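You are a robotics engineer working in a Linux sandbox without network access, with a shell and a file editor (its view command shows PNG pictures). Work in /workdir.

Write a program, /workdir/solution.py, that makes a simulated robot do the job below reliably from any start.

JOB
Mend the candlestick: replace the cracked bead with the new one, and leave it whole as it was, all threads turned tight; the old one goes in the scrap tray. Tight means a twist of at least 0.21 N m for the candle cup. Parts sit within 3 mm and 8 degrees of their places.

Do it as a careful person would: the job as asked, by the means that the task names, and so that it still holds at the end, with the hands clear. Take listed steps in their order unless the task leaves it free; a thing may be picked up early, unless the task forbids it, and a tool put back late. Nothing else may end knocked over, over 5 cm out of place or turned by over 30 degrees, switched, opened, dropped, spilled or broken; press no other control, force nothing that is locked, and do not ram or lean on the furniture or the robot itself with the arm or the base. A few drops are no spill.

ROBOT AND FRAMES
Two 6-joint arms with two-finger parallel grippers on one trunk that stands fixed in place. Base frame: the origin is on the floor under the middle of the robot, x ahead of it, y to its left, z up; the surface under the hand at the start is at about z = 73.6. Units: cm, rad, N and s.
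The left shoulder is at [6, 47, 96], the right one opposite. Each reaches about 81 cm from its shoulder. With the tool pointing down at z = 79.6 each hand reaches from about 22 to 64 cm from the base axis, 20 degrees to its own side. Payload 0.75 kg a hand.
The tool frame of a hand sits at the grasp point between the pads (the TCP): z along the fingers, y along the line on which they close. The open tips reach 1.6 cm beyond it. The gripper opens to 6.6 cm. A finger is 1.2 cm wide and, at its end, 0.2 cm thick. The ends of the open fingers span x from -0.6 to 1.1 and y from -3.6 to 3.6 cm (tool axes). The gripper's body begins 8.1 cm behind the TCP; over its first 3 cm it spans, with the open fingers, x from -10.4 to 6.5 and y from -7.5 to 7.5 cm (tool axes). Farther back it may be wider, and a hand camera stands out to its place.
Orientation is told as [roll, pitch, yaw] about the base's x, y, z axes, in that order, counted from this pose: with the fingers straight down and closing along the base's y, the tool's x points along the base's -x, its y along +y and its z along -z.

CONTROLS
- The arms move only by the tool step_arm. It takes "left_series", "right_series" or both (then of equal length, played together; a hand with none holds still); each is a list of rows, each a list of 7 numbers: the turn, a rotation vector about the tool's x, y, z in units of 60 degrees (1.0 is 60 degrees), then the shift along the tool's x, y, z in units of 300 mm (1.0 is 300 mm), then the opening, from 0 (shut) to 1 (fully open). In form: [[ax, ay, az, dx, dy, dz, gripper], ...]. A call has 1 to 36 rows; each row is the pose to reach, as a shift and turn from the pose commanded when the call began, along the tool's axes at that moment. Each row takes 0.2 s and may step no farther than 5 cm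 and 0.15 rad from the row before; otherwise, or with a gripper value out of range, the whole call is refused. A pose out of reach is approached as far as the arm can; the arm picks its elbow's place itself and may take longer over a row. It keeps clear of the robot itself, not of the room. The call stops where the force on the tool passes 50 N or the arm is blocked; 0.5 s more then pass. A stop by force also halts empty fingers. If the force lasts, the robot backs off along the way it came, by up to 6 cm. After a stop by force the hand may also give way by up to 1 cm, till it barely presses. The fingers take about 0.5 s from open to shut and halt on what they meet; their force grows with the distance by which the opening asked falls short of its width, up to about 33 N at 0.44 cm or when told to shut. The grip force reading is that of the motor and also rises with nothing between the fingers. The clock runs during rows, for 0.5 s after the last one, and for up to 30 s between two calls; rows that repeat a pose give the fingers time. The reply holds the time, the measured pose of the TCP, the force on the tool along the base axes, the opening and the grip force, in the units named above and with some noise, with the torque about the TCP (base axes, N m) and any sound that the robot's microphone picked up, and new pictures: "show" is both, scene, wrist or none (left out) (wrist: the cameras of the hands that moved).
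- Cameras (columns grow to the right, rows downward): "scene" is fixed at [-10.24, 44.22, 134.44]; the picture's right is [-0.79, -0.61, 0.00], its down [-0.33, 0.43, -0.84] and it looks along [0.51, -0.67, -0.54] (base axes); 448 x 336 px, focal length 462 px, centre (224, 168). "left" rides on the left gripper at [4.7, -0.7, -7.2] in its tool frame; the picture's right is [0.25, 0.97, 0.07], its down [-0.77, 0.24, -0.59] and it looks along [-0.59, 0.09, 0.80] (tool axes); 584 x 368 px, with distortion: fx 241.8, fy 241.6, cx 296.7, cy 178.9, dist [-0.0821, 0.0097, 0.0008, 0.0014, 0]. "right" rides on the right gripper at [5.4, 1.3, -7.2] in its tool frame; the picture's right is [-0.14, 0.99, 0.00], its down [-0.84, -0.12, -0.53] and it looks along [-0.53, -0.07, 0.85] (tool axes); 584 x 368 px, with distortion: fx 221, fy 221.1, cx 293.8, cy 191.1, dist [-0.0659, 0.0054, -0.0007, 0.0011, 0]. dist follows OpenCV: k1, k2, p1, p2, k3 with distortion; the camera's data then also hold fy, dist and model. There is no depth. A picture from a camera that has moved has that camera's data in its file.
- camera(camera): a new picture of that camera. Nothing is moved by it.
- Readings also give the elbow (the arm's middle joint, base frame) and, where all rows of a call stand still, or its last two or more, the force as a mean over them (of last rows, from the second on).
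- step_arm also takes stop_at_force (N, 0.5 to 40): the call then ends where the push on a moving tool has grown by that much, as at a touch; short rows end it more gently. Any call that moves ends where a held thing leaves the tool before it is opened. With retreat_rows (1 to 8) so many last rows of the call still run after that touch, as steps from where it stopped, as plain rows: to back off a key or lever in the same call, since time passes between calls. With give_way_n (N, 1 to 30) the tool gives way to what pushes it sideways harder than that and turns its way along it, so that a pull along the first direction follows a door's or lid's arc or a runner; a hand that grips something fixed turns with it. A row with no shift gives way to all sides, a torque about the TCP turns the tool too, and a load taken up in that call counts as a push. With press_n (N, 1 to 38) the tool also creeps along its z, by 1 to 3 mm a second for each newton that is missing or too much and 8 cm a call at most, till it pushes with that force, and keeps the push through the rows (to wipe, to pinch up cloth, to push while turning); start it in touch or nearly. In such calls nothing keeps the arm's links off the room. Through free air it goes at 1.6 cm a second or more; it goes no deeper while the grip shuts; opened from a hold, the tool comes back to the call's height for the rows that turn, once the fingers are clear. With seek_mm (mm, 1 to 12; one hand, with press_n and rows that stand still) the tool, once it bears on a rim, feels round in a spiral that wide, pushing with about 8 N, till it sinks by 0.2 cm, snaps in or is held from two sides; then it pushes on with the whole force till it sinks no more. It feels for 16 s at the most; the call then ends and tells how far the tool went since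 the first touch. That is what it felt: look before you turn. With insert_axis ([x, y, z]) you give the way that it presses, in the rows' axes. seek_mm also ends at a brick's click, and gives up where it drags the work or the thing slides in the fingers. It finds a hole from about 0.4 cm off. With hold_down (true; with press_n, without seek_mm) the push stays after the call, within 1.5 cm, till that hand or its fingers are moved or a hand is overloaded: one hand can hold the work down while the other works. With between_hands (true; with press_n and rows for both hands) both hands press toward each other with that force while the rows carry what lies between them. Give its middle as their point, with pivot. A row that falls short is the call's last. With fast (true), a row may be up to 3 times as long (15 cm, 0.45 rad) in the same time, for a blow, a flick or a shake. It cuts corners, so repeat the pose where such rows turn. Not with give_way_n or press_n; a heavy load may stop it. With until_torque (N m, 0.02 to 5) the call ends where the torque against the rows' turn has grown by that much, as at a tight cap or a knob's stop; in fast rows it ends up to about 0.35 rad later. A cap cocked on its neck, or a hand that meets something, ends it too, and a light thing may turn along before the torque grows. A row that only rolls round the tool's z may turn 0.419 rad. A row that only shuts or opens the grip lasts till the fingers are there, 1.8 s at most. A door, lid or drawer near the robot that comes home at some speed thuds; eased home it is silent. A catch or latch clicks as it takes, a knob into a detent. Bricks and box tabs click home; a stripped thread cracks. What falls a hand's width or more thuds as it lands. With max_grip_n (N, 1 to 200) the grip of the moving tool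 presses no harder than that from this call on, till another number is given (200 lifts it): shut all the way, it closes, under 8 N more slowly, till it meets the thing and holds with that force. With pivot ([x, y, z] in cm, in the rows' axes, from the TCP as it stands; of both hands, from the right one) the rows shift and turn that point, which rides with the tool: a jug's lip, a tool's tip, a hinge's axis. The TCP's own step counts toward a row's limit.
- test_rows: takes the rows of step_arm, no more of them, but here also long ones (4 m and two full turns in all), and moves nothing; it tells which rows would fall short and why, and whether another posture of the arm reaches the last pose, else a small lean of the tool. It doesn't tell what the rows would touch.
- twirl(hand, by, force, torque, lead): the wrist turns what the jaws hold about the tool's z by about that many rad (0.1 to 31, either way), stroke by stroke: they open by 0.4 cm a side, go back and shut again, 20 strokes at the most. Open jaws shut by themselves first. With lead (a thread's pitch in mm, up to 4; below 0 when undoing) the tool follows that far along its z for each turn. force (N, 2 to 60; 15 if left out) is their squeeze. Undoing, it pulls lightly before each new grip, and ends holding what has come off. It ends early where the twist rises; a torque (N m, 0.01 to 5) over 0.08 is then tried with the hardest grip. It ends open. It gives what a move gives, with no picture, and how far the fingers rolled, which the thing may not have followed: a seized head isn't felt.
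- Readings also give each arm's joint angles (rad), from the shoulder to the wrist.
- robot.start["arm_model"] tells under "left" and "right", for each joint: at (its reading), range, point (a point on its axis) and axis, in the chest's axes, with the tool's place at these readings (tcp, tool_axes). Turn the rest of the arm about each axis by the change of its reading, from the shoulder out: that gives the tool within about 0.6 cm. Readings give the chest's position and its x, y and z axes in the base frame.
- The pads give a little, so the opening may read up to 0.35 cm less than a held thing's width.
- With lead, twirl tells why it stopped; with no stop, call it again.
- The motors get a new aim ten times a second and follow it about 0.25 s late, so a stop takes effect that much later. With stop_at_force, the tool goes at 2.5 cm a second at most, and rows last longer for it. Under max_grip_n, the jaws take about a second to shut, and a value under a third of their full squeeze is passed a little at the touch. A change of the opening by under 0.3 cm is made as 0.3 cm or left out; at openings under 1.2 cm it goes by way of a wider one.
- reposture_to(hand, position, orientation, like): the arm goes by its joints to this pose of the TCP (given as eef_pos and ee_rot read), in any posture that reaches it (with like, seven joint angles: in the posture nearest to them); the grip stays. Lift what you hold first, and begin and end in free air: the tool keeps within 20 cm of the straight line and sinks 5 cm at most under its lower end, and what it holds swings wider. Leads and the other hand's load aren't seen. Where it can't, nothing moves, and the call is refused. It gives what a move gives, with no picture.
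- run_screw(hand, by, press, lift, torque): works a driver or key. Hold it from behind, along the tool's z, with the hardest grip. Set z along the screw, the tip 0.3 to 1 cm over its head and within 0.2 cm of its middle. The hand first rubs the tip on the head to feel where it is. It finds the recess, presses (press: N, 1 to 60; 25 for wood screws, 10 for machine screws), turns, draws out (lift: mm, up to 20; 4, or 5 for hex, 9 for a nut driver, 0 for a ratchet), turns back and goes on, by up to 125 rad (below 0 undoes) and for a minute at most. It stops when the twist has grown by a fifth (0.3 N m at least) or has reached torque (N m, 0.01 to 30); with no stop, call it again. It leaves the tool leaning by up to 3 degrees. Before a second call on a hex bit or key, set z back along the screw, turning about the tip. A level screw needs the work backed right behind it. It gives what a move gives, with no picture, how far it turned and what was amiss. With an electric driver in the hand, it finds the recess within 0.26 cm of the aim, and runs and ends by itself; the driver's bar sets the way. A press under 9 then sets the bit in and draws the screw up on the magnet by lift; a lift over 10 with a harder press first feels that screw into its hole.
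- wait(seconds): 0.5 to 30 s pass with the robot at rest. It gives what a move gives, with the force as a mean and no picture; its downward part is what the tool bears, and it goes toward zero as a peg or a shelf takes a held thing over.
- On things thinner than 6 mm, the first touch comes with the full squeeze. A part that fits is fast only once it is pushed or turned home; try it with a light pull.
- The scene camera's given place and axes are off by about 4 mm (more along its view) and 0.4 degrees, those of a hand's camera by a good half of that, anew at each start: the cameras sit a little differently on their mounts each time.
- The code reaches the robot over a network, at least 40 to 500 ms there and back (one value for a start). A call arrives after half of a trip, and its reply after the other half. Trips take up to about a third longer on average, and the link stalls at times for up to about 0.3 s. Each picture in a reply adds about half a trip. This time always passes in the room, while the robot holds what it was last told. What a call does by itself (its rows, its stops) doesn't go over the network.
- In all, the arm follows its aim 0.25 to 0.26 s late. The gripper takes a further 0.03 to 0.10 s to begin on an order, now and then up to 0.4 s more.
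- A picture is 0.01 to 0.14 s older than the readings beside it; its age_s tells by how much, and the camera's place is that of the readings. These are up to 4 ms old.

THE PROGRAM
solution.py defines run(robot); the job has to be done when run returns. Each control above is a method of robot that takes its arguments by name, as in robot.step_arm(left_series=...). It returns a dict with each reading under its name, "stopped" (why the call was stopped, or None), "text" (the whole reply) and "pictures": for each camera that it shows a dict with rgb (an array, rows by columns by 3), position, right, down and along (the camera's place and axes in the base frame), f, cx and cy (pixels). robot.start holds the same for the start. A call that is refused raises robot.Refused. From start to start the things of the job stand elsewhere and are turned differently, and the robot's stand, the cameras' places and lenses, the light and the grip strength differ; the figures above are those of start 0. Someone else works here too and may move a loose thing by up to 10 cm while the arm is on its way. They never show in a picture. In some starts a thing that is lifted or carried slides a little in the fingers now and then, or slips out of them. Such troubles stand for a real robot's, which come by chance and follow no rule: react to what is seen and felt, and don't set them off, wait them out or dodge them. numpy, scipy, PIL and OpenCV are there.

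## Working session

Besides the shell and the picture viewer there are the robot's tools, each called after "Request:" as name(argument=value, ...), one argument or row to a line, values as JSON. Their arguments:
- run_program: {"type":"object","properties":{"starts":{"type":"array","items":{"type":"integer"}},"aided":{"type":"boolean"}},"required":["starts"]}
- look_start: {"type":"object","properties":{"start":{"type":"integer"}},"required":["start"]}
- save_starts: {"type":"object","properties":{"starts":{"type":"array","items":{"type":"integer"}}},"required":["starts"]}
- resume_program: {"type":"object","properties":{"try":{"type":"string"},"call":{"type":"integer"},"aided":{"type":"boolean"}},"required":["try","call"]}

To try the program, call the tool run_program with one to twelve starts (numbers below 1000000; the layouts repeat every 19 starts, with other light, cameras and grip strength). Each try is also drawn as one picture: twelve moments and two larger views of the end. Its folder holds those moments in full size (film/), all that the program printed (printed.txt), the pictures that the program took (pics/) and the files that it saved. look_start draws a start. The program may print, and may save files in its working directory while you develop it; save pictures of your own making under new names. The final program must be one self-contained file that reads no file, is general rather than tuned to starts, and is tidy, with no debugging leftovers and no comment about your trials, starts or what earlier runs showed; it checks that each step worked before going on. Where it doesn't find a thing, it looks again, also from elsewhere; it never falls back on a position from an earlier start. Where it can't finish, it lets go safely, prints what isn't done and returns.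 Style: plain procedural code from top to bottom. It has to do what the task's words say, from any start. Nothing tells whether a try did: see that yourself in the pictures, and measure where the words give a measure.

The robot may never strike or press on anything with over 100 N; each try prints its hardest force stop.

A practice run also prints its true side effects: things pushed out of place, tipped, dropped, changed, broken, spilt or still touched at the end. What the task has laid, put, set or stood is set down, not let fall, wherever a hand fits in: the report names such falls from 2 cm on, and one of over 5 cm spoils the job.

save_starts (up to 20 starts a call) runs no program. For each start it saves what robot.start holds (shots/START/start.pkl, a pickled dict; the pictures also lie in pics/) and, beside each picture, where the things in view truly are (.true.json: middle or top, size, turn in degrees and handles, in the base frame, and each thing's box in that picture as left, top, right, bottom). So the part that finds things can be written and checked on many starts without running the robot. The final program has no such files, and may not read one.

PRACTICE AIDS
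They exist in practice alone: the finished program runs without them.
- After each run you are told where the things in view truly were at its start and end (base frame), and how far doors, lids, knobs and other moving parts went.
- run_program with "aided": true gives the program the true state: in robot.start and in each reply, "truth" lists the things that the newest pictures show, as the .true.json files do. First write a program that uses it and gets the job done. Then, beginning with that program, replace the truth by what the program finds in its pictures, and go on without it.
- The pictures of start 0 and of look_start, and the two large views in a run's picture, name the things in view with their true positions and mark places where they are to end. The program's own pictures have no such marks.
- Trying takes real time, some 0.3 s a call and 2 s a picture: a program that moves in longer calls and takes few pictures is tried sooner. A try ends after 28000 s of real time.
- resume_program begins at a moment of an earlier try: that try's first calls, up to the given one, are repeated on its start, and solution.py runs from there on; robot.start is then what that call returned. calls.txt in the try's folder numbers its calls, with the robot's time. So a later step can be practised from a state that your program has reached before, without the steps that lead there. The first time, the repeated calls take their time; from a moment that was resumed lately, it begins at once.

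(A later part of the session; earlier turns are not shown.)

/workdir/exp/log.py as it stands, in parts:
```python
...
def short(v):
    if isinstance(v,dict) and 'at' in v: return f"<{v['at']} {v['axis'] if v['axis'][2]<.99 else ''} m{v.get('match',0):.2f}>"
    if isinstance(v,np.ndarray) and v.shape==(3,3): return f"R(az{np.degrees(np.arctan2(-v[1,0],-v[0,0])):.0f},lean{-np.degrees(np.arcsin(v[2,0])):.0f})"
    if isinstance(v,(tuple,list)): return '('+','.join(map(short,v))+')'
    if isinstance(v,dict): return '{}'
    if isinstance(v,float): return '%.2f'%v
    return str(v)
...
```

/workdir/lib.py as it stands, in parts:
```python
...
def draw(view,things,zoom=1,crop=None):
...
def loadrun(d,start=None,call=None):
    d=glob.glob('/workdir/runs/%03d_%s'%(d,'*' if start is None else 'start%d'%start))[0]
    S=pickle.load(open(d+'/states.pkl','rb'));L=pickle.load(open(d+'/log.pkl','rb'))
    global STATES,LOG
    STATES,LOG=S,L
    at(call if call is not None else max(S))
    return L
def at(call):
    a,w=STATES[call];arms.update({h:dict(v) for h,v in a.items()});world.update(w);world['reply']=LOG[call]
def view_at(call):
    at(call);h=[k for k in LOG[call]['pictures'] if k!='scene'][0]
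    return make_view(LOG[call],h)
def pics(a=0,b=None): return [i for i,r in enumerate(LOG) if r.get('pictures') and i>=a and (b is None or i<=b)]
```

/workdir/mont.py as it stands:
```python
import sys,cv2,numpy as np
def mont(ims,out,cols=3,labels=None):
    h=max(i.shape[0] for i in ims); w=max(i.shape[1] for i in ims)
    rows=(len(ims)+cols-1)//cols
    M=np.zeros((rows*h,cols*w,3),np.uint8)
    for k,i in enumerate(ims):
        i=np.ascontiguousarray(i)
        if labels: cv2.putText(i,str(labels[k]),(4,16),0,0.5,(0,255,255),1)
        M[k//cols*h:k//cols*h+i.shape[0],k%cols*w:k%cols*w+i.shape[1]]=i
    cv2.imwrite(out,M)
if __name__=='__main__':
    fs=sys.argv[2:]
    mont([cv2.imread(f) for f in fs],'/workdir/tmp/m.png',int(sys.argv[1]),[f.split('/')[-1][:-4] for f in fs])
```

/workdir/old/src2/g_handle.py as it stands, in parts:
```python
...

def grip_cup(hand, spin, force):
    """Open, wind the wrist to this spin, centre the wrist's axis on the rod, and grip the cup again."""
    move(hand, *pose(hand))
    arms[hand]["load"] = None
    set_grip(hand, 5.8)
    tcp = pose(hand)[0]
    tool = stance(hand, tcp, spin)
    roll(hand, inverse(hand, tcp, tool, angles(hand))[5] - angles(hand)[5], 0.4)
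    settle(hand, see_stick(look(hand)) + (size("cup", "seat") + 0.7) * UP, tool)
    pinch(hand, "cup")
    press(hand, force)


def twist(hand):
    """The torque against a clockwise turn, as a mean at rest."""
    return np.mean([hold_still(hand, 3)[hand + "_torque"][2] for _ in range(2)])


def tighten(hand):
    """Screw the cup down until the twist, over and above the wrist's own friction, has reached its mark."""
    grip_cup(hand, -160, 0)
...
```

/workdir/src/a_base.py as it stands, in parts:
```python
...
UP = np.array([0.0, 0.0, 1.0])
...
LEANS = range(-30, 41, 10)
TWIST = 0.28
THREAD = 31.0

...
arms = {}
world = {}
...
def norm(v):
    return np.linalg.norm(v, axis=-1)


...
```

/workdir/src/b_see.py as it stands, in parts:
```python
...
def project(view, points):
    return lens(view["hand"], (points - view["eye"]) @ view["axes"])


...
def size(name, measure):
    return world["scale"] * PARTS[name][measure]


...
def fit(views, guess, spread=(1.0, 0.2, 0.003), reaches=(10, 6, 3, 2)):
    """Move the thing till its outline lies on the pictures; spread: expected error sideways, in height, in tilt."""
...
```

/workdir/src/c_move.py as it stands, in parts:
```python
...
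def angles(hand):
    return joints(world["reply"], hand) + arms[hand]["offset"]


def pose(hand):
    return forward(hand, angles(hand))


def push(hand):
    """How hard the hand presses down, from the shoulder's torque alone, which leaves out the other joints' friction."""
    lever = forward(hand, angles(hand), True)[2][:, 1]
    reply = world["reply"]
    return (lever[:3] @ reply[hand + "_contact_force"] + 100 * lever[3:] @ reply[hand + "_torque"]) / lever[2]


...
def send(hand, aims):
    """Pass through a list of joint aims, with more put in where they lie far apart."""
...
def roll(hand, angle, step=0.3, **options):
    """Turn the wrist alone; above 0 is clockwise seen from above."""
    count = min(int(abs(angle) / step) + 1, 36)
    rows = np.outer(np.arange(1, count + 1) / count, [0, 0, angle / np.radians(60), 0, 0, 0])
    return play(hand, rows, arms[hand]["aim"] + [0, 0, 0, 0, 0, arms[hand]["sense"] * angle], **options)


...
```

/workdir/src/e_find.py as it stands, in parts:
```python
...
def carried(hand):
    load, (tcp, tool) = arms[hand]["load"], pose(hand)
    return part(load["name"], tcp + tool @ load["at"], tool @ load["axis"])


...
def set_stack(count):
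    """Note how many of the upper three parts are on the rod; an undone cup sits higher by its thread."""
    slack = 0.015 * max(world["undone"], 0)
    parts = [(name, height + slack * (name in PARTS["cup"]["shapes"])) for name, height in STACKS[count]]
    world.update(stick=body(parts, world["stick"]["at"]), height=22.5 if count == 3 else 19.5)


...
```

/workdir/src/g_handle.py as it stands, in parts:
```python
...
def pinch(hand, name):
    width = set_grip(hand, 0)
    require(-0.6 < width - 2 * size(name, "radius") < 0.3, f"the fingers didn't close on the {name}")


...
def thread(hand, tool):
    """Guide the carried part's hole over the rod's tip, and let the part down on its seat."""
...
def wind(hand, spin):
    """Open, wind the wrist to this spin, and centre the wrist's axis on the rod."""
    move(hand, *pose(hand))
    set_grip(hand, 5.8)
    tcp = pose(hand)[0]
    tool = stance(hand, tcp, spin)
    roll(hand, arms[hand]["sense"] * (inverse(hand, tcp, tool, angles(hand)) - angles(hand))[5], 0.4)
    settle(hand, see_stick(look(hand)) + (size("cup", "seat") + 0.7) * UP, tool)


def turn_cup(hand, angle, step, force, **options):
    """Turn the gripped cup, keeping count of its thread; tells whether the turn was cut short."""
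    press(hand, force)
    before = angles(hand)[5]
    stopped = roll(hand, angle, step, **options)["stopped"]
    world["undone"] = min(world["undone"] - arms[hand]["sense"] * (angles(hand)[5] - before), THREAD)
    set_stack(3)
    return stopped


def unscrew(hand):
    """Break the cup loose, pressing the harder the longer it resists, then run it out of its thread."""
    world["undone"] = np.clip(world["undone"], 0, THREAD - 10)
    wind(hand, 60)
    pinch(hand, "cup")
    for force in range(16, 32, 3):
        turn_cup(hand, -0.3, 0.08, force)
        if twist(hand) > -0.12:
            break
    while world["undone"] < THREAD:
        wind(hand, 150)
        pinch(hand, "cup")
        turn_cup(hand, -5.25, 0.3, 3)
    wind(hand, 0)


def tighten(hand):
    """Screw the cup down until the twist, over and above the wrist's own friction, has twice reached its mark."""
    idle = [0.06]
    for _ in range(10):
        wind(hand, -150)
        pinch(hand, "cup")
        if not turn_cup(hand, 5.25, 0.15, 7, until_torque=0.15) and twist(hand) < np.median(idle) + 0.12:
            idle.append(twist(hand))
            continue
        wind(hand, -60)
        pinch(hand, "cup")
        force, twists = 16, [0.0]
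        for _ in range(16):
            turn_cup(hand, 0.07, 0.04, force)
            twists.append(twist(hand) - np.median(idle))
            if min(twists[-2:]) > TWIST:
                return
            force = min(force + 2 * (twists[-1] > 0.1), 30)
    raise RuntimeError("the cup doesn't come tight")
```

```bash
cd /workdir && python3 - <<'E'
from tmp.ed import *
sub('g_handle.py','(size("cup", "seat") + 0.7) * UP','size("cup", "seat") * UP')
fn('g_handle.py','turn_cup','''
def grip_cup(hand, spin, force):
    """Grip the cup anew and bear down through it, so that the foot can't turn on the felt."""
    wind(hand, spin)
    pinch(hand, "cup")
    for _ in range(20):
        if push(hand) > force:
            return
        send(hand, [arms[hand]["aim"] + [0, 0.008 * share, 0, 0, 0, 0] for share in (0.5, 1, 1)])
    raise RuntimeError("the cup gives way under the hand")


def turn_cup(hand, angle, step, **options):
    """Turn the gripped cup, keeping count of its thread; tells whether the turn was cut short."""
    before = angles(hand)[5]
    stopped = roll(hand, angle, step, **options)["stopped"]
    world["undone"] = min(world["undone"] - arms[hand]["sense"] * (angles(hand)[5] - before), THREAD)
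    set_stack(3)
    return stopped
''')
fn('g_handle.py','press','')
fn('g_handle.py','unscrew','''
def unscrew(hand):
    """Break the cup loose, then run it out of its thread."""
    world["undone"] = np.clip(world["undone"], 0, THREAD - 10)
    for force in PRESSES:
        grip_cup(hand, 60, force)
        turn_cup(hand, -0.7, 0.08)
        if twist(hand) > -0.13:
            break
    while world["undone"] < THREAD:
        grip_cup(hand, 150, 3)
        turn_cup(hand, -5.25, 0.3)
    wind(hand, 0)
''')
fn('g_handle.py','tighten','''
def tighten(hand):
    """Run the cup down its thread, then nip it up till the twist beyond the wrist's own friction is at its mark."""
    idle = [0.05]
    for _ in range(8):
        grip_cup(hand, -150, 6)
        if turn_cup(hand, 5.25, 0.15, until_torque=0.15) or twist(hand) > np.median(idle) + 0.12:
            break
        idle.append(twist(hand))
    for force, margin in zip(PRESSES, (1.4, 1.3, 1.25, 1.15)):
        grip_cup(hand, -60, force)
        twists = [0.0]
        for _ in range(12):
            turn_cup(hand, 0.06, 0.04)
            twists.append(twist(hand) - np.median(idle))
            if np.mean(twists[-2:]) > margin * TIGHT:
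                return
    raise RuntimeError("the cup doesn't come tight")
''')
sub('a_base.py','TWIST = 0.28\n','TIGHT = 0.21\nPRESSES = (9, 16, 4, 23)\n')
E
grep -E "plan|FAILED|find_part" runs/014_start9/notes.txt | sed -n 4,22p | sed 's/  */ /g' | cut -c1-170; cat > tmp/t.py <<'E'
from lib import *
import lib,warnings
L=loadrun(14,16);ims=[]
P=[i for i in pics(1) if 'screw_on' in L[i]['stack'] and ('pick_up' in L[i]['stack'] or 'thread' in L[i]['stack'])]
for i in P[:12]:
    v=view_at(i);h=v['hand'];l=arms[h]['load']
    t=[t for t in L[i]['truth'] if 'cup' in t['name']][0]
    print(i,l and (l['at'],l.get('seen')),(t['centre']-v['tcp'])@v['tool'],t['tilt'],v['width'])
    ims.append(draw(v,[carried(h)] if l else [],1)[:300,130:460])
cv2.imwrite('tmp/m.png',np.vstack([np.hstack(ims[:6]),np.hstack(ims[6:])]))
E
python3 tmp/t.py
```

```text
219 plan (left,cracked bead,[0. 0. 1.],([47.37 8.72 83.56],[47.37 8.72 91.16]),([52.3 -6.9 77.75]),0.50) -> (inf,left,None,None)
219 plan (right,cracked bead,[0. 0. 1.],([47.37 8.72 83.56],[47.37 8.72 91.16]),([52.3 -6.9 77.75]),0.50) -> (32.73,right,R(az53,lean40),R(az101,lean20))
267 find_part (cracked bead) -> <[43.76 22.75 77.09] m0.84>
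277 find_part (cracked bead) -> <[43.78 22.79 77.18] m0.90>
287 find_part (cracked bead) -> <[43.74 22.8 77.2 ] m0.87>
287 plan (right,cracked bead,[0. 0. 1.],([43.74 22.8 77.2 ]),([52.3 -6.9 77.75]),0.05) -> (inf,right,None,None)
287 plan (left,cracked bead,[0. 0. 1.],([43.74 22.8 77.2 ]),([41.6 -5.2 77.25]),0.50) -> (6.57,left,R(az87,lean20),R(az-56,lean20))
287 plan (right,cracked bead,[0. 0. 1.],([43.74 22.8 77.2 ]),([41.6 -5.2 77.25]),0.50) -> (inf,right,None,None)
327 find_part (cracked bead) -> <[41.58 -5.23 77.09] m0.89>
327 plan (right,cracked bead,[ 0. -0. 1.],([41.58 -5.23 77.09]),([52.3 -6.9 77.75]),0.05) -> (18.28,right,R(az-10,lean-0),R(az161,lean-20))
327 plan (left,cracked bead,[ 0. -0. 1.],([41.58 -5.23 77.09]),([41.6 -5.2 77.25]),0.50) -> (7.93,left,R(az-56,lean20),R(az-56,lean20))
327 plan (right,cracked bead,[ 0. -0. 1.],([41.58 -5.23 77.09]),([41.6 -5.2 77.25]),0.50) -> (2.00,right,R(az-10,lean-0),R(az-10,lean-0))
360 find_part (cracked bead) -> <[41.62 -5.13 77.06] m0.93>
360 plan (right,cracked bead,[0. 0. 1.],([41.62 -5.13 77.06]),([52.3 -6.9 77.75]),0.05) -> (18.30,right,R(az-10,lean-0),R(az161,lean-20))
395 find_part (cracked bead) -> <[53.54 -7.09 77.49] m0.93>
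408 find_part (new bead) -> <[40.12 16.24 77.16] m0.95>
408 plan (left,new bead,[0. 0. 1.],([40.12 16.24 77.16]),([47.35 8.8 83.72],[47.35 8.8 91.32]),5) -> (2.62,left,R(az48,lean10),R(az-43,lean10))
458 find_part (blue bead) -> <[36.85 1.17 77.04] m0.94>
458 plan (left,blue bead,[-0. 0. 1.],([36.85 1.17 77.04]),([47.38 8.72 86.33],[47.38 8.72 90.92]),5) -> (2.28,left,R(az-86,lean10),R(az-43,lean10))
371 None [0.49 0.02 9.7 ] 0 6.61
373 None [0.47 0.03 5.04] 0 6.61
375 None [ 0.31 -0.13  1.09] 0 6.61
377 None [0.28 0.08 0.5 ] 0 6.61
380 (array([0.22, 0.  , 0.53]), array([0.2 , 0.01, 0.55])) [0.5  0.04 0.54] 0 2.73
384 (array([ 0.31, -0.08,  0.21]), array([ 0.28, -0.07,  0.22])) [0.32 0.3  0.48] 0 2.73
386 (array([ 0.45, -0.15, -0.24]), array([ 0.43, -0.14, -0.23])) [0.34 0.33 0.51] 0 2.73
388 (array([ 0.45, -0.15, -0.24]), array([ 0.43, -0.14, -0.23])) [0.3  0.3  0.49] 1 2.73
390 (array([ 0.57, -0.23, -0.59]), array([ 0.55, -0.22, -0.57])) [0.35 0.33 0.44] 0 2.73
392 (array([ 0.57, -0.23, -0.59]), array([ 0.55, -0.22, -0.57])) [0.35 0.27 0.44] 1 2.73
394 (array([ 0.57, -0.29, -0.6 ]), array([ 0.55, -0.28, -0.58])) [0.34 0.33 0.44] 0 2.73
396 (array([ 0.57, -0.29, -0.6 ]), array([ 0.55, -0.28, -0.58])) [0.39 0.27 0.5 ] 0 2.73
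```

View /workdir/tmp/m.png

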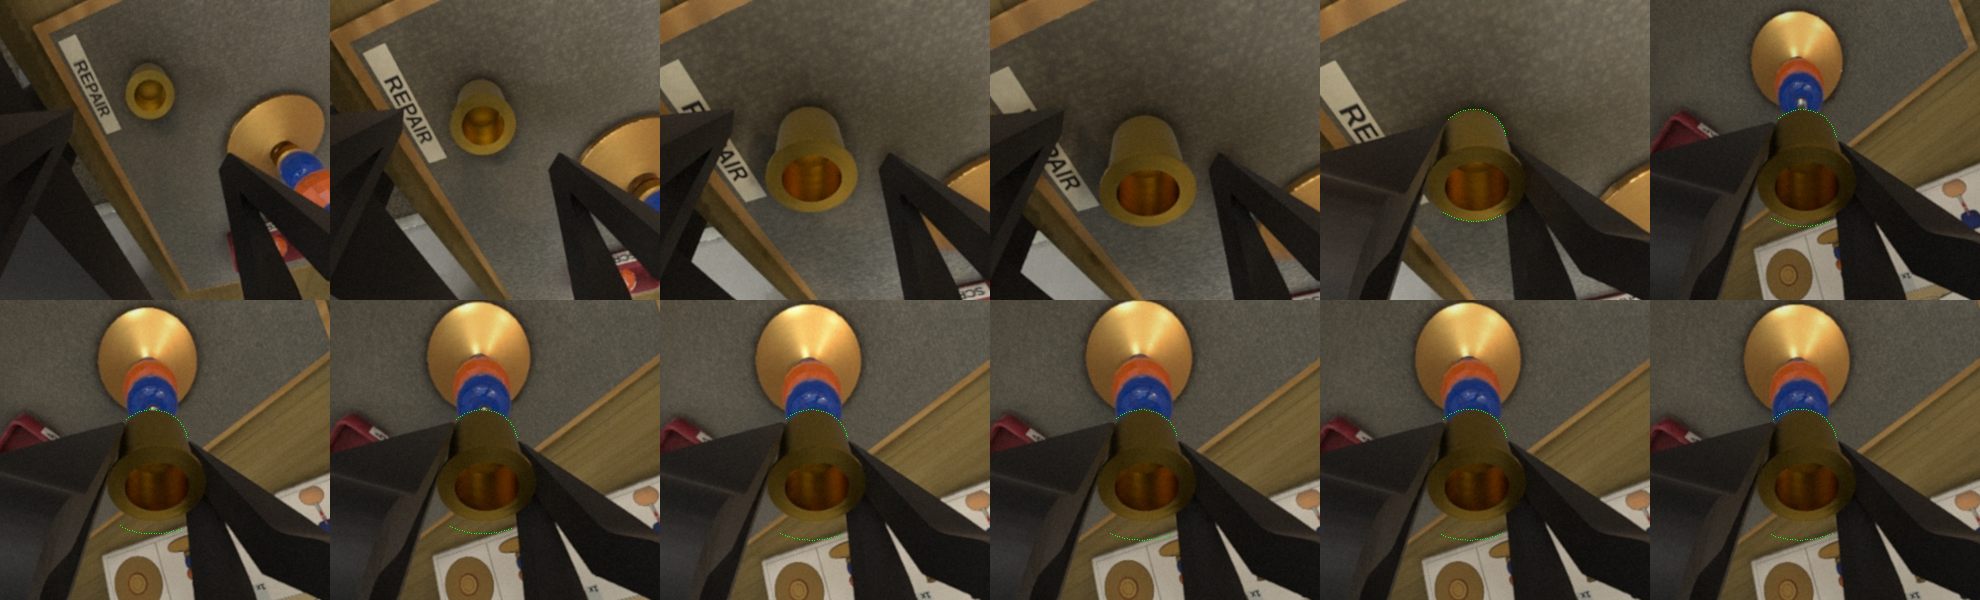

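```bash
cd /workdir && cat > tmp/sl.py <<'E'
from lib import *
import lib,warnings,os
for d in sorted(sum((glob.glob('runs/%03d_*'%int(a)) for a in sys.argv[1:]),[])):
  L=loadrun(int(d[5:8]),int(d[14:]));last=None
  for i in pics(1):
    at(i);h=[k for k in L[i]['pictures']][0];l=arms[h]['load']
    if not l: last=None;continue
    if 'take_hold' in L[i]['stack']: last=None
    tcp,tool=pose(h)
    T=[t for t in L[i].get('truth',[]) if l['name'] in t['name'] and 'centre' in t]
    t=min(T,key=lambda t:norm(t['centre']-tcp)) if T else None
    rel=(t['centre']-tcp)@tool if t else np.zeros(3)
    if last and (norm(l['at']-last[0])>.12 or abs(rel[2]-last[1][2])>.3 or t and abs(t['tilt']-last[2])>4):
      print(d[5:],i,l['name'][:4],L[i]['stack'][-4],'prog',l['at']-last[0],'true',rel-last[1],t and (last[2],t['tilt']))
    last=l['at'],rel,t and t['tilt']
E
python3 tmp/sl.py 13 14 | sed 's/  */ /g' | head -50
```

```text
013_start10 196 crac look_at prog [0. 0. 0.] true [-0.11 0.35 -0.21] (1, 38)
013_start10 198 crac look_at prog [ 0.07 -0.09 -0.22] true [-0.22 0.36 0.05] (38, 39)
013_start10 206 crac sweep prog [0. 0. 0.] true [ 0.41 -0.09 -0.08] (40, 25)
013_start10 208 crac sweep prog [-0.12 0.1 0.27] true [0.15 0.19 0.09] (25, 40)
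013_start3 178 crac look_at prog [0. 0. 0.] true [ 0.02 0.03 -0.02] (0, 5)
013_start3 184 crac sweep prog [0. 0. 0.] true [-0.12 -0.28 0.12] (9, 0)
013_start3 356 cup set_down prog [-0.14 -0.18 0.32] true [ 0.08 -0.02 0.16] (0, 59)
013_start3 394 cup set_down prog [0. 0. 0.] true [ 0.42 -0.36 0.05] (90, 31)
013_start3 433 cup set_down prog [-0.54 -0.09 0.55] true [ 0.08 -0.16 0.36] (0, 60)
013_start3 470 cup set_down prog [-0.09 -0.07 0.32] true [0.08 0.04 0.32] (90, 150)
013_start3 549 cup set_down prog [-0.13 0.1 0.34] true [ 0.1 -0.22 0.25] (180, 120)
013_start3 606 cup set_down prog [0. 0. 0.] true [0.22 0.28 0.24] (89, 39)
013_start3 642 cup set_down prog [0. 0. 0.] true [ 0.05 -0.14 0.26] (90, 30)
013_start4 163 cup lift_off prog [ 0.12 0.02 -0.38] true [-0.04 0. 0. ] (0, 0)
013_start4 166 cup set_down prog [-0.13 -0.02 0.76] true [ 0.22 -0.3 0.32] (0, 0)
013_start4 257 crac lift_off prog [-0.08 -0.04 0.32] true [ 0.07 0. -0.06] (0, 0)
013_start4 268 crac look_at prog [ 0.13 -0. -0.08] true [ 0.13 -0.04 -0.05] (0, 10)
013_start4 272 crac look_at prog [ 0.06 0.03 -0.28] true [-0.53 -0.04 -0.03] (10, 10)
013_start4 323 new set_down prog [-0.15 0.06 0.35] true [-0.01 -0.05 -0.01] (1, 1)
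013_start8 254 crac look_at prog [0. 0. 0.] true [0.05 0.05 0.01] (0, 6)
013_start8 256 crac look_at prog [0. 0. 0.] true [-0.08 -0.11 -0.01] (6, 19)
014_start1 328 crac set_down prog [0. 0. 0.] true [ 0.03 -0.17 -0.16] (0, 31)
014_start16 338 blue thread prog [-0.11 0.07 -0.17] true [ 0.2 0.07 -0.26] (0, 0)
014_start16 384 cup thread prog [ 0.09 -0.08 -0.33] true [-0.18 0.26 -0.07] (0, 0)
014_start16 386 cup thread prog [ 0.15 -0.07 -0.45] true [0.02 0.03 0.03] (0, 0)
014_start16 390 cup thread prog [ 0.11 -0.08 -0.34] true [ 0.05 0.03 -0.05] (1, 0)
014_start16 472 cup set_down prog [0. 0. 0.] true [0.05 0. 0.4 ] (2, 1)
014_start2 143 cup set_down prog [0.04 0.01 0.34] true [ 0.57 -0.17 0.35] (1, 1)
014_start2 236 crac set_down prog [-0.22 -0.04 0.55] true [-0.14 0.13 -0.15] (0, 1)
014_start4 169 cup set_down prog [0.02 0.01 0.27] true [ 0.22 -0.22 0.17] (0, 1)
014_start4 263 crac set_down prog [ 0.08 -0.01 0.39] true [ 0.29 -0.3 0.36] (0, 1)
014_start4 315 new set_down prog [-0.18 0.08 0.45] true [ 0.44 -0.44 0.03] (1, 1)
014_start4 403 new set_down prog [-0.17 0.07 0.43] true [ 0.38 -0.46 -0.02] (1, 1)
014_start4 492 blue thread prog [-0.13 -0. -0.47] true [-0.13 0.42 -0.48] (1, 1)
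014_start7 239 crac lift_off prog [-0.2 -0.06 0.52] true [-0.04 0.04 0. ] (1, 0)
014_start7 249 crac set_down prog [ 0.19 -0.01 -0.45] true [ 0.94 0.17 -0.02] (0, 1)
014_start7 296 new thread prog [-0.19 -0.06 0.52] true [-0.15 -0.35 0.11] (0, 0)
014_start9 250 crac set_down prog [-0.15 0.09 0.43] true [ 0. -0.06 -0.04] (0, 1)
014_start9 378 crac set_down prog [0. 0. 0.] true [-0.13 0.26 0.08] (1, 21)
```

```bash
cd /workdir && cat > tmp/t.py <<'E'
from lib import *
import lib,warnings
ims=[]
for r,s,i in ((13,4,166),(14,2,143),(14,4,169),(14,4,263),(14,4,492),(14,2,236),(14,4,315),(14,7,296)):
    L=loadrun(r,s);j=[k for k in pics(1,i) if 'take_hold' in L[k]['stack']][-1];col=[]
    for k in (j,i):
        v=view_at(k);h=v['hand']
        if k==j:c=project(v,carried(h)['at']).astype(int)
        im=draw(v,[fit([v],carried(h),(0.2,0.3,0.003),(3,2))],2)[2*c[1]-130:2*c[1]+170,2*c[0]-124:2*c[0]+124].copy()
        im[::50,::3]=255;col.append(im)
    ims.append(np.vstack(col))
cv2.imwrite('tmp/m.png',np.hstack(ims))
E
python3 tmp/t.py
```

```text
(no output)
```

View /workdir/tmp/m.png

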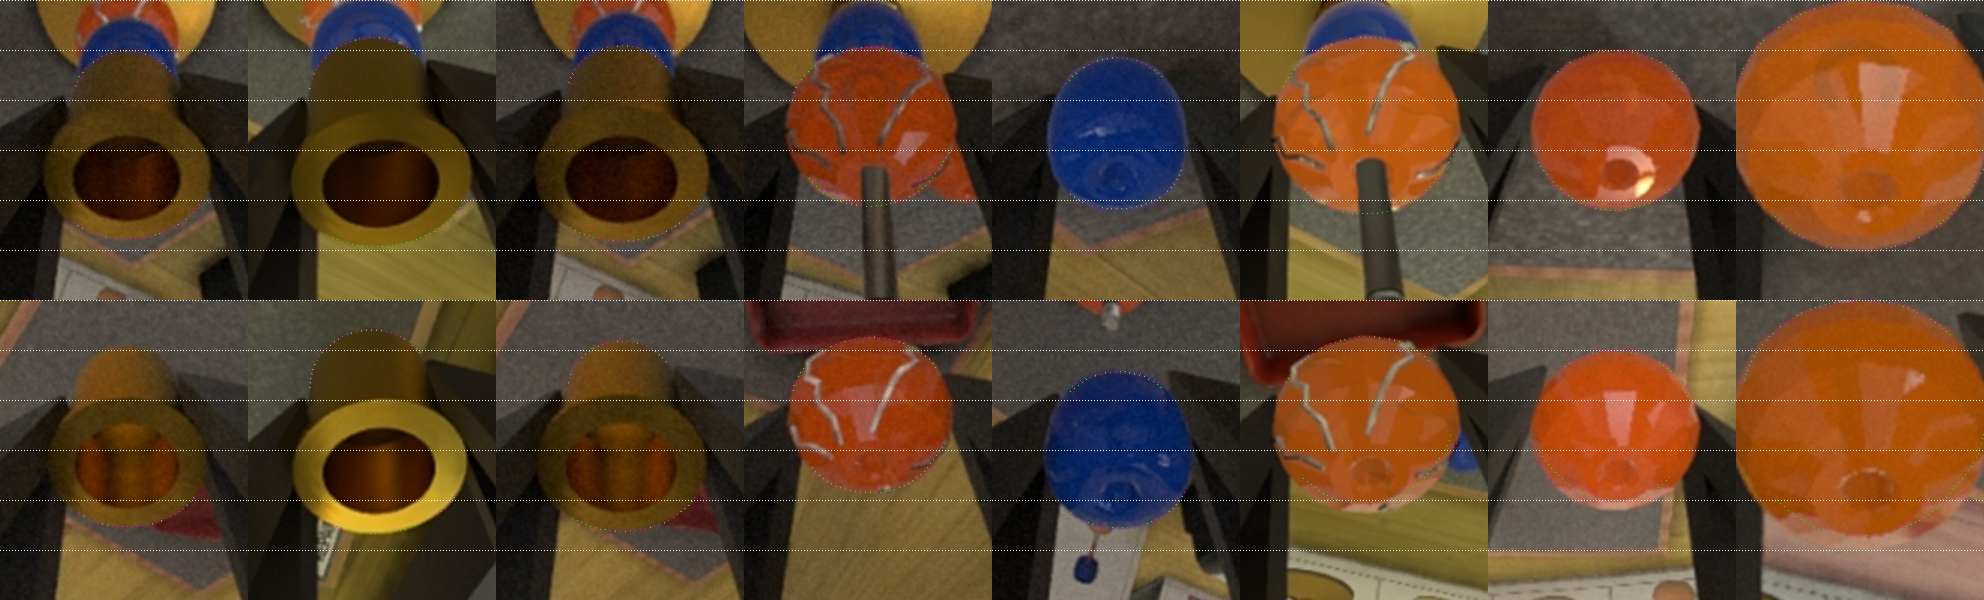

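```bash
cd /workdir && wc -l src/*.py && cat src/a_base.py src/b_see.py
```

```text
  140 src/a_base.py
  242 src/b_see.py
  160 src/c_move.py
  137 src/d_survey.py
  160 src/e_find.py
   78 src/f_plan.py
  191 src/g_handle.py
  150 src/h_job.py
 1258 total
"""Mend the candlestick: swap the cracked bead for the new one and screw the cup tight again."""
import cv2
import numpy as np
from scipy.optimize import least_squares
from scipy.spatial.transform import Rotation

HANDS = ("left", "right")
JOINTS = [0, 1, 3, 4, 5, 6]
UP = np.array([0.0, 0.0, 1.0])
TOOL_DOWN = np.diag([-1.0, 1.0, -1.0])
CIRCLE = np.array([[np.cos(angle), np.sin(angle), 0] for angle in np.radians(range(0, 360, 5))])
GRID = np.moveaxis(np.mgrid[12:72:0.4, -44:44:0.4], 0, -1)
BENCH = 74.5
OPENING = 6.6
HOLD = np.array([0.15, 0.0, 0.55])
LEAD = np.array([[-2, -30, -6, -3, -4, -3], [2, 0, 6, 3, 4, 3]]) / 1000
SPINS = range(-150, 151, 30)
LEANS = range(-30, 41, 10)
TIGHT = 0.21
PRESSES = (9, 16, 4, 23)
THREAD = 31.0

# Solids of revolution: colour and (radius, height) profile in cm, at scale 1.
SHAPES = {
    "foot": ("brass", [(4.95, 0.5), (1.1, 2.0)]),
    "spacer": ("brass", [(1.3, -0.4), (1.3, 0.4)]),
    "blue": ("blue", [(1.0, -1.39), (1.36, -1.14), (1.54, -0.64), (1.6, 0), (1.54, 0.64), (1.36, 1.14), (1.0, 1.39)]),
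    "orange": ("orange", [(0.8, -1.6), (1.5, -1.12), (1.98, -0.35), (1.98, 0.35), (1.5, 1.12), (0.8, 1.6)]),
    "cup": ("brass", [(1.1, -2.0), (1.5, -1.55), (1.5, 1.7)]),
    "lip": ("brass", [(1.69, 1.75), (1.69, 1.95)]),
}
PARTS = {
    "cracked bead": dict(shapes=["orange"], seat=8.38, half=1.6, radius=1.98, level=1),
    "new bead": dict(shapes=["orange"], seat=8.38, half=1.6, radius=1.98, level=1),
    "blue bead": dict(shapes=["blue"], seat=11.37, half=1.39, radius=1.6, level=2),
    "cup": dict(shapes=["cup", "lip"], seat=14.76, half=2.0, radius=1.5, level=3),
}
# The candlestick's solids with their heights, with none to all three of the upper parts on the rod.
WHOLE = [("foot", 0.0), ("spacer", 3.5), ("blue", 5.38), ("orange", 8.38), ("blue", 11.37),
         ("cup", 14.76), ("lip", 14.76)]
STACKS = [WHOLE[:3], WHOLE[:4], WHOLE[:5], WHOLE]
ROD_TOP = 13.8

arms = {}
world = {}


def require(condition, trouble):
    if not condition:
        raise RuntimeError(trouble)


# ---------------------------------------------------------------- geometry

def norm(v):
    return np.linalg.norm(v, axis=-1)


def unit(v):
    return v / (norm(v)[..., None] + 1e-12)


def turn(rotation):
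    return cv2.Rodrigues(np.array(rotation, float))[0]


def rotvec(matrix):
    return Rotation.from_matrix(matrix).as_rotvec()


def nearest_rotation(matrix):
    u, _, vt = np.linalg.svd(matrix)
    return u @ vt


def across(axis):
    """Two unit vectors square to the axis and to each other."""
    first = unit(np.cross(axis, np.eye(3)[np.argmin(np.abs(axis))]))
    return np.array([first, np.cross(axis, first)])


def forward(hand, q, jacobian=False):
    """Tool position and axes at true joint angles q."""
    arm = arms[hand]
    rot, shift, axes, points = np.eye(3), arm["shift"], [], []
    for axis, point, angle in zip(arm["axes"], arm["points"], q - arm["at"]):
        axes.append(rot @ axis)
        points.append(rot @ point + shift)
        rot = rot @ turn(axis * angle)
        shift = points[-1] - rot @ point
    tcp = rot @ arm["tcp"] + shift
    if jacobian:
        return tcp, rot @ arm["tool"], np.vstack([np.cross(axes, tcp - np.array(points)).T, np.transpose(axes)])
    return tcp, rot @ arm["tool"]


def inverse(hand, tcp, tool, q, shoulder=True):
    """True joint angles nearest to q that put the tool at this pose, or as near to it as the arm reaches."""
    low, high = arms[hand]["limits"].T + [[0.08], [-0.08]]
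    low[[2, 4]] = arms[hand]["straight"] + 0.3, 0.22
    lever = np.repeat([1, 20 if shoulder else 2], 3)
    for _ in range(60):
        at, axes, jacobian = forward(hand, q, True)
        error = np.r_[tcp - at, rotvec(tool @ axes.T)] * lever
        jacobian = jacobian * lever[:, None] * [1, shoulder, 1, 1, 1, 1]
        for _ in range(2):
            step = np.linalg.solve(jacobian.T @ jacobian + 0.05 * np.eye(6), jacobian.T @ error)
            jacobian[:, :5] *= ((q > low) | (step > 0))[:5]
        q = q + step * 0.3 / max(0.3, np.abs(step).max())
        q = np.r_[np.clip(q, low, high)[:5], (q[5] + np.pi) % (2 * np.pi) - np.pi]
        if np.abs(step).max() < 1e-5:
            break
    return np.clip(q, low, high)


def joints(reply, hand):
    return np.array(reply[hand + "_joint angles"])[JOINTS]


def set_up(robot):
    start = robot.start
    world.update(robot=robot, reply=start, bench=BENCH, height=24.0, loose={}, rim=np.zeros((0, 3)), undone=0.0)
    for hand in HANDS:
        model, picture = start["arm_model"][hand], start["pictures"][hand]
        chest = np.array(start["chest position"])
        tool = Rotation.from_euler("xyz", start[hand + "_ee_rot"]).as_matrix() @ TOOL_DOWN
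        at, axes, points = (np.array(model[key])[JOINTS] for key in ("at", "axis", "point"))
        upper, lower = points[2] - points[1], points[4] - points[2]
        arms[hand] = dict(
            at=at, axes=unit(axes), points=points + chest, limits=np.array(model["range"])[JOINTS],
            tcp=model["tcp"] + chest, tool=nearest_rotation(np.transpose(model["tool_axes"])),
            length=norm(upper) + norm(lower), hand=norm(model["tcp"] - points[4]),
            straight=at[2] - np.arccos(unit(upper) @ unit(lower)), sense=np.sign(axes[5] @ model["tool_axes"][2]),
            eye=tool.T @ (picture["position"] - np.array(start[hand + "_eef_pos"])),
            eye_axes=tool.T @ nearest_rotation(np.transpose([picture[key] for key in ("right", "down", "along")])),
            focal=np.array([picture["f"], picture.get("fy", picture["f"])]),
            centre=np.array([picture["cx"], picture["cy"]]), dist=np.array(picture.get("dist", np.zeros(5)), float),
            aim=joints(start, hand), lead=LEAD, grip=1.0, load=None, parked=False)


# ---------------------------------------------------------------- pictures

def ramp(x, low, high):
    return np.clip((x - low) / (high - low), 0, 1)


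def make_view(reply, hand):
    view = dict(hand=hand, q=joints(reply, hand), width=reply[hand + "_width"],
                rgb=reply["pictures"][hand]["rgb"].astype(np.float32))
    place_camera(view)
    classify(view)
    return view


def place_camera(view):
    arm = arms[view["hand"]]
    view["tcp"], view["tool"] = forward(view["hand"], view["q"] + arm["offset"])
    view["eye"], view["axes"] = view["tcp"] + view["tool"] @ arm["eye"], view["tool"] @ arm["eye_axes"]


def lens(hand, points):
    """Pixels of points given in the camera's own axes."""
    arm = arms[hand]
    k1, k2, p1, p2, k3 = arm["dist"]
    depth = np.maximum(points[..., 2], 0.4 * norm(points[..., :2]))
    x, y = points[..., 0] / depth, points[..., 1] / depth
    r = x * x + y * y
    gain = 1 + r * (k1 + r * (k2 + r * k3))
    bent = [x * gain + 2 * p1 * x * y + p2 * (r + 2 * x * x), y * gain + 2 * p2 * x * y + p1 * (r + 2 * y * y)]
    return np.stack(bent, -1) * arm["focal"] + arm["centre"]


def project(view, points):
    return lens(view["hand"], (points - view["eye"]) @ view["axes"])


def ray(view, pixels):
    arm = arms[view["hand"]]
    bent = (np.reshape(pixels, (-1, 1, 2)) - arm["centre"]) / arm["focal"]
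    flat = cv2.undistortPointsIter(bent, np.eye(3), arm["dist"], None, None, (3, 30, 1e-7))[:, 0]
    return np.squeeze(unit(np.c_[flat, np.ones(len(flat))]) @ view["axes"].T)


def on_level(view, pixels, z):
    rays = ray(view, pixels)
    return view["eye"] + rays * (z - view["eye"][2]) / np.minimum(rays[..., 2:], -0.05)


def sample(image, pixels):
    """Values of the image at a two-dimensional array of pixels, zero outside."""
    return cv2.remap(image, pixels.astype(np.float32), None, cv2.INTER_LINEAR)


def cover(mask, pixels, border):
    hull = cv2.convexHull(np.round(pixels).astype(np.int32))
    cv2.fillConvexPoly(mask, hull, 0)
    cv2.polylines(mask, [hull], True, 0, border)


def finger_edges(width, side, back):
    """Front outer, front inner, rear inner and rear outer edge of a finger, `back` cm behind its tip."""
    tips = np.array([[0.76, 0.28, 1.6], [0.76, 0.0, 1.6], [-0.2, 0.0, 1.6], [-0.2, 0.28, 1.6]])
    slopes = np.array([[0.209, 0.417, -1], [0.17, 0.0, -1], [-0.354, 0.097, -1], [-0.209, 0.417, -1]])
    return (tips[:, None] + [0, width / 2, 0] + slopes[:, None] * np.reshape(back, (-1, 1))) * [1, side, 1]


def classify(view):
    """Add to the view how much each pixel looks like each material, and which pixels the fingers leave free."""
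    arm = arms[view["hand"]]
    balanced = cv2.GaussianBlur(view["rgb"] / arm["white"].astype(np.float32), (0, 0), 0.8)
    hue, sat, value = cv2.split(cv2.cvtColor(balanced, cv2.COLOR_RGB2HSV))
    hue = (hue + 60) % 360 - 60
    orange, brass = arm["hues"]
    split, lit = (orange + brass) / 2, ramp(value * sat, 8, 16)
    view["blue"] = lit * ramp(sat, 0.28, 0.48) * ramp(np.abs(hue - 232), 35, 20)
    view["orange"] = lit * ramp(sat, 0.5, 0.72) * ramp(hue, orange - 14, orange - 9) * ramp(hue, split + 3, split - 2)
    view["brass"] = lit * ramp(hue, split - 6, split - 1) * ramp(hue, brass + 28, brass + 18)
    view["brass"] *= 0.55 * ramp(sat, 0.16, 0.34) + 0.45 * ramp(sat, 0.34, 0.58)
    view["red"] = lit * ramp(balanced[..., 1] / (balanced[..., 0] + 1), 0.7, 0.58)
    view["grey"] = ramp(sat, 0.26, 0.16) * ramp(value, 22, 32)
    view["hue"] = hue
    free = np.zeros(hue.shape, np.float32)
    free[4:-4, 4:-4] = 1
    for side in (-1, 1):
        corners = finger_edges(view["width"], side, [0, 1.5, 3, 4.5, 6, 7.5]).reshape(-1, 3)
        cover(free, lens(view["hand"], (corners - arm["eye"]) @ arm["eye_axes"]), 7)
    view["free"] = free


def locate_camera(hand, views):
    """Correct the camera's place on the hand by where the open fingertips show."""
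    arm = arms[hand]
    grey = np.mean([view["rgb"].max(2) for view in views], axis=0)
    points, tangents = [], []
    for side in (-1, 1):
        outer, front, rear, _ = finger_edges(6.6, side, np.linspace(0, 2.6, 12))
        for line in (outer[:0:-1], np.linspace(front[0], rear[0], 14)[3:-3], rear[1:]):
            points += list(line)
            tangents += [side * unit(line[1] - line[0])] * len(line)
    points, tangents = (points - arm["eye"]) @ arm["eye_axes"], tangents @ arm["eye_axes"]
    normals = unit(lens(hand, points + 0.01 * tangents) - lens(hand, points)) @ [[0, 1], [-1, 0]]
    grid = np.mgrid[-0.8:0.81:0.08, -0.8:0.81:0.08, -1.4:1.41:0.2].reshape(3, -1).T
    pixels, soft = lens(hand, points - grid[:, None]), cv2.GaussianBlur(np.log(grey + 20), (0, 0), 1.2)
    contrast = np.clip(sample(soft, pixels + 2 * normals) - sample(soft, pixels - 2 * normals), -0.7, 0.7)
    error = grid[contrast.mean(1).argmax()]
    for reach in (4, 2.5):
        steps, pixels = np.arange(-reach, reach + 0.1, 0.25), lens(hand, points - error)
        line = pixels[:, None] + normals[:, None] * steps[:, None]
        slope = sample(grey, line + normals[:, None]) - sample(grey, line - normals[:, None])
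        weight = np.maximum(slope - 0.6 * slope.max(1, keepdims=True), 1e-9)
        found = pixels + normals * (weight @ steps / weight.sum(1))[:, None]
        error = least_squares(lambda e: ((lens(hand, points - e) - found) * normals).sum(1), error,
                              loss="soft_l1", f_scale=0.3).x
    arm["eye"] = arm["eye"] + arm["eye_axes"] @ error


# ---------------------------------------------------------------- outlines

def body(parts, at, axis=UP):
    return dict(parts=list(parts), at=np.array(at, float), axis=np.array(axis, float))


def part(name, at, axis=UP):
    return body([(shape, 0.0) for shape in PARTS[name]["shapes"]], at, axis)


def size(name, measure):
    return world["scale"] * PARTS[name][measure]


def surface(name, base, axis):
    circle = CIRCLE[:, :2] @ across(axis)
    return np.vstack([radius * circle + (base + height) * axis for radius, height in SHAPES[name][1]])


def outline(view, thing):
    """Visible outline of a thing: points (relative to its base, at scale 1), picture normals, part numbers."""
    names, found = [name for name, _ in thing["parts"]], []
    solids = [surface(name, height, thing["axis"]) for name, height in thing["parts"]]
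    images = [project(view, thing["at"] + world["scale"] * points) for points in solids]
    sights = [view["eye"] - thing["at"] - world["scale"] * points.mean(0) for points in solids]
    for number, (name, points, pixels, sight) in enumerate(zip(names, solids, images, sights)):
        free = view["free"].copy()
        for other, image in enumerate(images):
            alike = SHAPES[names[other]][0] == SHAPES[name][0] and (name, names[other]) != ("lip", "cup")
            if other != number and (alike or norm(sights[other]) < norm(sight)):
                cover(free, image, 3)
        hull = cv2.convexHull(pixels.astype(np.float32), returnPoints=False).ravel()
        ahead = np.roll(hull, -1)
        sides = pixels[ahead] - pixels[hull]
        length = np.r_[0, np.cumsum(norm(sides))]
        share, side = np.modf(np.interp(np.arange(0, length[-1] - 0.01, 2.5), length, np.arange(len(length))))
        side = side.astype(int)
        rim = points[hull[side]] + share[:, None] * (points[ahead[side]] - points[hull[side]])
        seen = sample(free, project(view, thing["at"] + world["scale"] * rim)[None])[0] > 0.99
        if name == "lip":  # it doesn't stand out against the cup's own wall
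            seen &= unit(rim - points.mean(0)) @ unit(sight) < 0.12
        if name == "cup":  # at a grazing angle the wall only mirrors what lies around
            seen &= abs(unit(sight) @ thing["axis"]) < 0.88
        found.append((rim[seen], unit(sides[side][seen]) @ [[0, -1], [1, 0]], np.full(seen.sum(), number)))
    return [np.concatenate(column) for column in zip(*found)]


def without(view, thing, first=0):
    """The view with the thing's solids, from the given one on, taken out of its free pixels."""
    free = view["free"].copy()
    for name, base in thing["parts"][first:]:
        cover(free, project(view, thing["at"] + world["scale"] * surface(name, base, thing["axis"])), 9)
    return dict(view, free=free)


def find_edges(view, thing, reach):
    """Search within `reach` pixels of the expected outline for where each part's colour ends."""
    points, normals, numbers = outline(view, thing)
    edges = dict(view=view, points=points, normals=normals, pixels=normals, numbers=numbers, expected=numbers)
    if not len(points):
        return edges
    pixels = project(view, thing["at"] + world["scale"] * points)
    steps = np.arange(-reach - 4, reach + 4.1, 0.5)
    line = pixels[:, None] + normals[:, None] * steps[:, None]
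    like = np.zeros(line.shape[:2])
    for number in set(numbers):
        like[numbers == number] = sample(view[SHAPES[thing["parts"][number][0]][0]], line[numbers == number])
    total = np.cumsum(like, axis=1) - like / 2
    drop = (2 * total[:, 8:-8] - total[:, :-16] - total[:, 16:]) / 8
    best = (drop * (1 - 0.3 * (steps[8:-8] / reach) ** 2)).argmax(1)
    pixels = pixels + normals * steps[8:-8][best, None]
    steps = np.arange(-3, 3.1, 0.5)
    for _ in range(2):
        colour = sample(view["rgb"], pixels[:, None] + normals[:, None] * steps[:, None])
        colour = colour - 0.6 * colour.mean(2, keepdims=True)
        inner, outer = colour[:, :2].mean(1), colour[:, -2:].mean(1)
        slope = -np.diff(np.einsum("ntc,nc->nt", colour, unit(inner - outer)), axis=1)
        weight = np.maximum(slope - 0.4 * slope.max(1, keepdims=True), 1e-9)
        pixels = pixels + normals * (weight @ (steps[1:] - 0.25) / weight.sum(1))[:, None]
    good = (drop.max(1) > 0.25) & (sample(view["free"], pixels[None])[0] > 0.99)
    return dict(edges, points=points[good], normals=normals[good], pixels=pixels[good], numbers=numbers[good])


def misfit(edges, at, tilt=np.eye(3)):
    pixels = project(edges["view"], at + world["scale"] * edges["points"] @ tilt.T)
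    return ((pixels - edges["pixels"]) * edges["normals"]).sum(1)


def solve(residuals, spread, tolerance, rounds=3):
    """Robust least squares from zero: residuals(x) gives pixel errors and prior terms, spread the size of each unknown."""
    x = np.zeros(len(spread))
    for _ in range(rounds):
        errors, priors = residuals(x)
        weight = np.r_[1 / np.sqrt(1 + (errors / tolerance) ** 2) / (2 * tolerance), np.ones(len(priors))]
        now = np.r_[errors, priors]
        slopes = np.transpose([(np.concatenate(residuals(x + step)) - now) * 1e3 for step in np.diag(spread) / 1e3])
        x = x - spread * np.linalg.lstsq(slopes * weight[:, None], now * weight, rcond=None)[0]
    return x


def fit(views, guess, spread=(1.0, 0.2, 0.003), reaches=(10, 6, 3, 2)):
    """Move the thing till its outline lies on the pictures; spread: expected error sideways, in height, in tilt."""
    thing = dict(guess)
    spread = np.array(spread)[[0, 0, 1, 2, 2]]
    for reach in reaches:
        edges = [find_edges(view, thing, reach) for view in views]
        sideways = across(thing["axis"])
        so_far = np.r_[thing["at"] - guess["at"], sideways @ np.cross(guess["axis"], thing["axis"])]
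        x = solve(lambda x: (np.concatenate([misfit(e, thing["at"] + x[:3], turn(x[3:] @ sideways)) for e in edges]),
                             (so_far + x) / spread), spread, reach / 4)
        thing.update(at=thing["at"] + x[:3], axis=turn(x[3:] @ sideways) @ thing["axis"])
    edges = [find_edges(view, thing, 3) for view in views]
    count = len(thing["parts"])
    hits = sum(np.bincount(e["numbers"][np.abs(misfit(e, thing["at"])) < 1.2], minlength=count) for e in edges)
    expected = sum(np.bincount(e["expected"], minlength=count) for e in edges)
    closeness = sum(np.exp(-misfit(e, thing["at"]) ** 2).sum() for e in edges) / (expected.sum() + 6)
    return dict(thing, match=hits.sum() / (expected.sum() + 6), matches=hits / (expected + 2), closeness=closeness)


def blobs(view, colour, smallest=25):
    """Centres of the patches of a colour, largest first."""
    mask = (view[colour] * view["free"] > 0.5).astype(np.uint8)
    _, _, stats, centres = cv2.connectedComponentsWithStats(cv2.morphologyEx(mask, cv2.MORPH_OPEN, np.ones((3, 3))))
    return [centres[i] for i in 1 + np.argsort(-stats[1:, 4]) if stats[i, 4] >= smallest]
```

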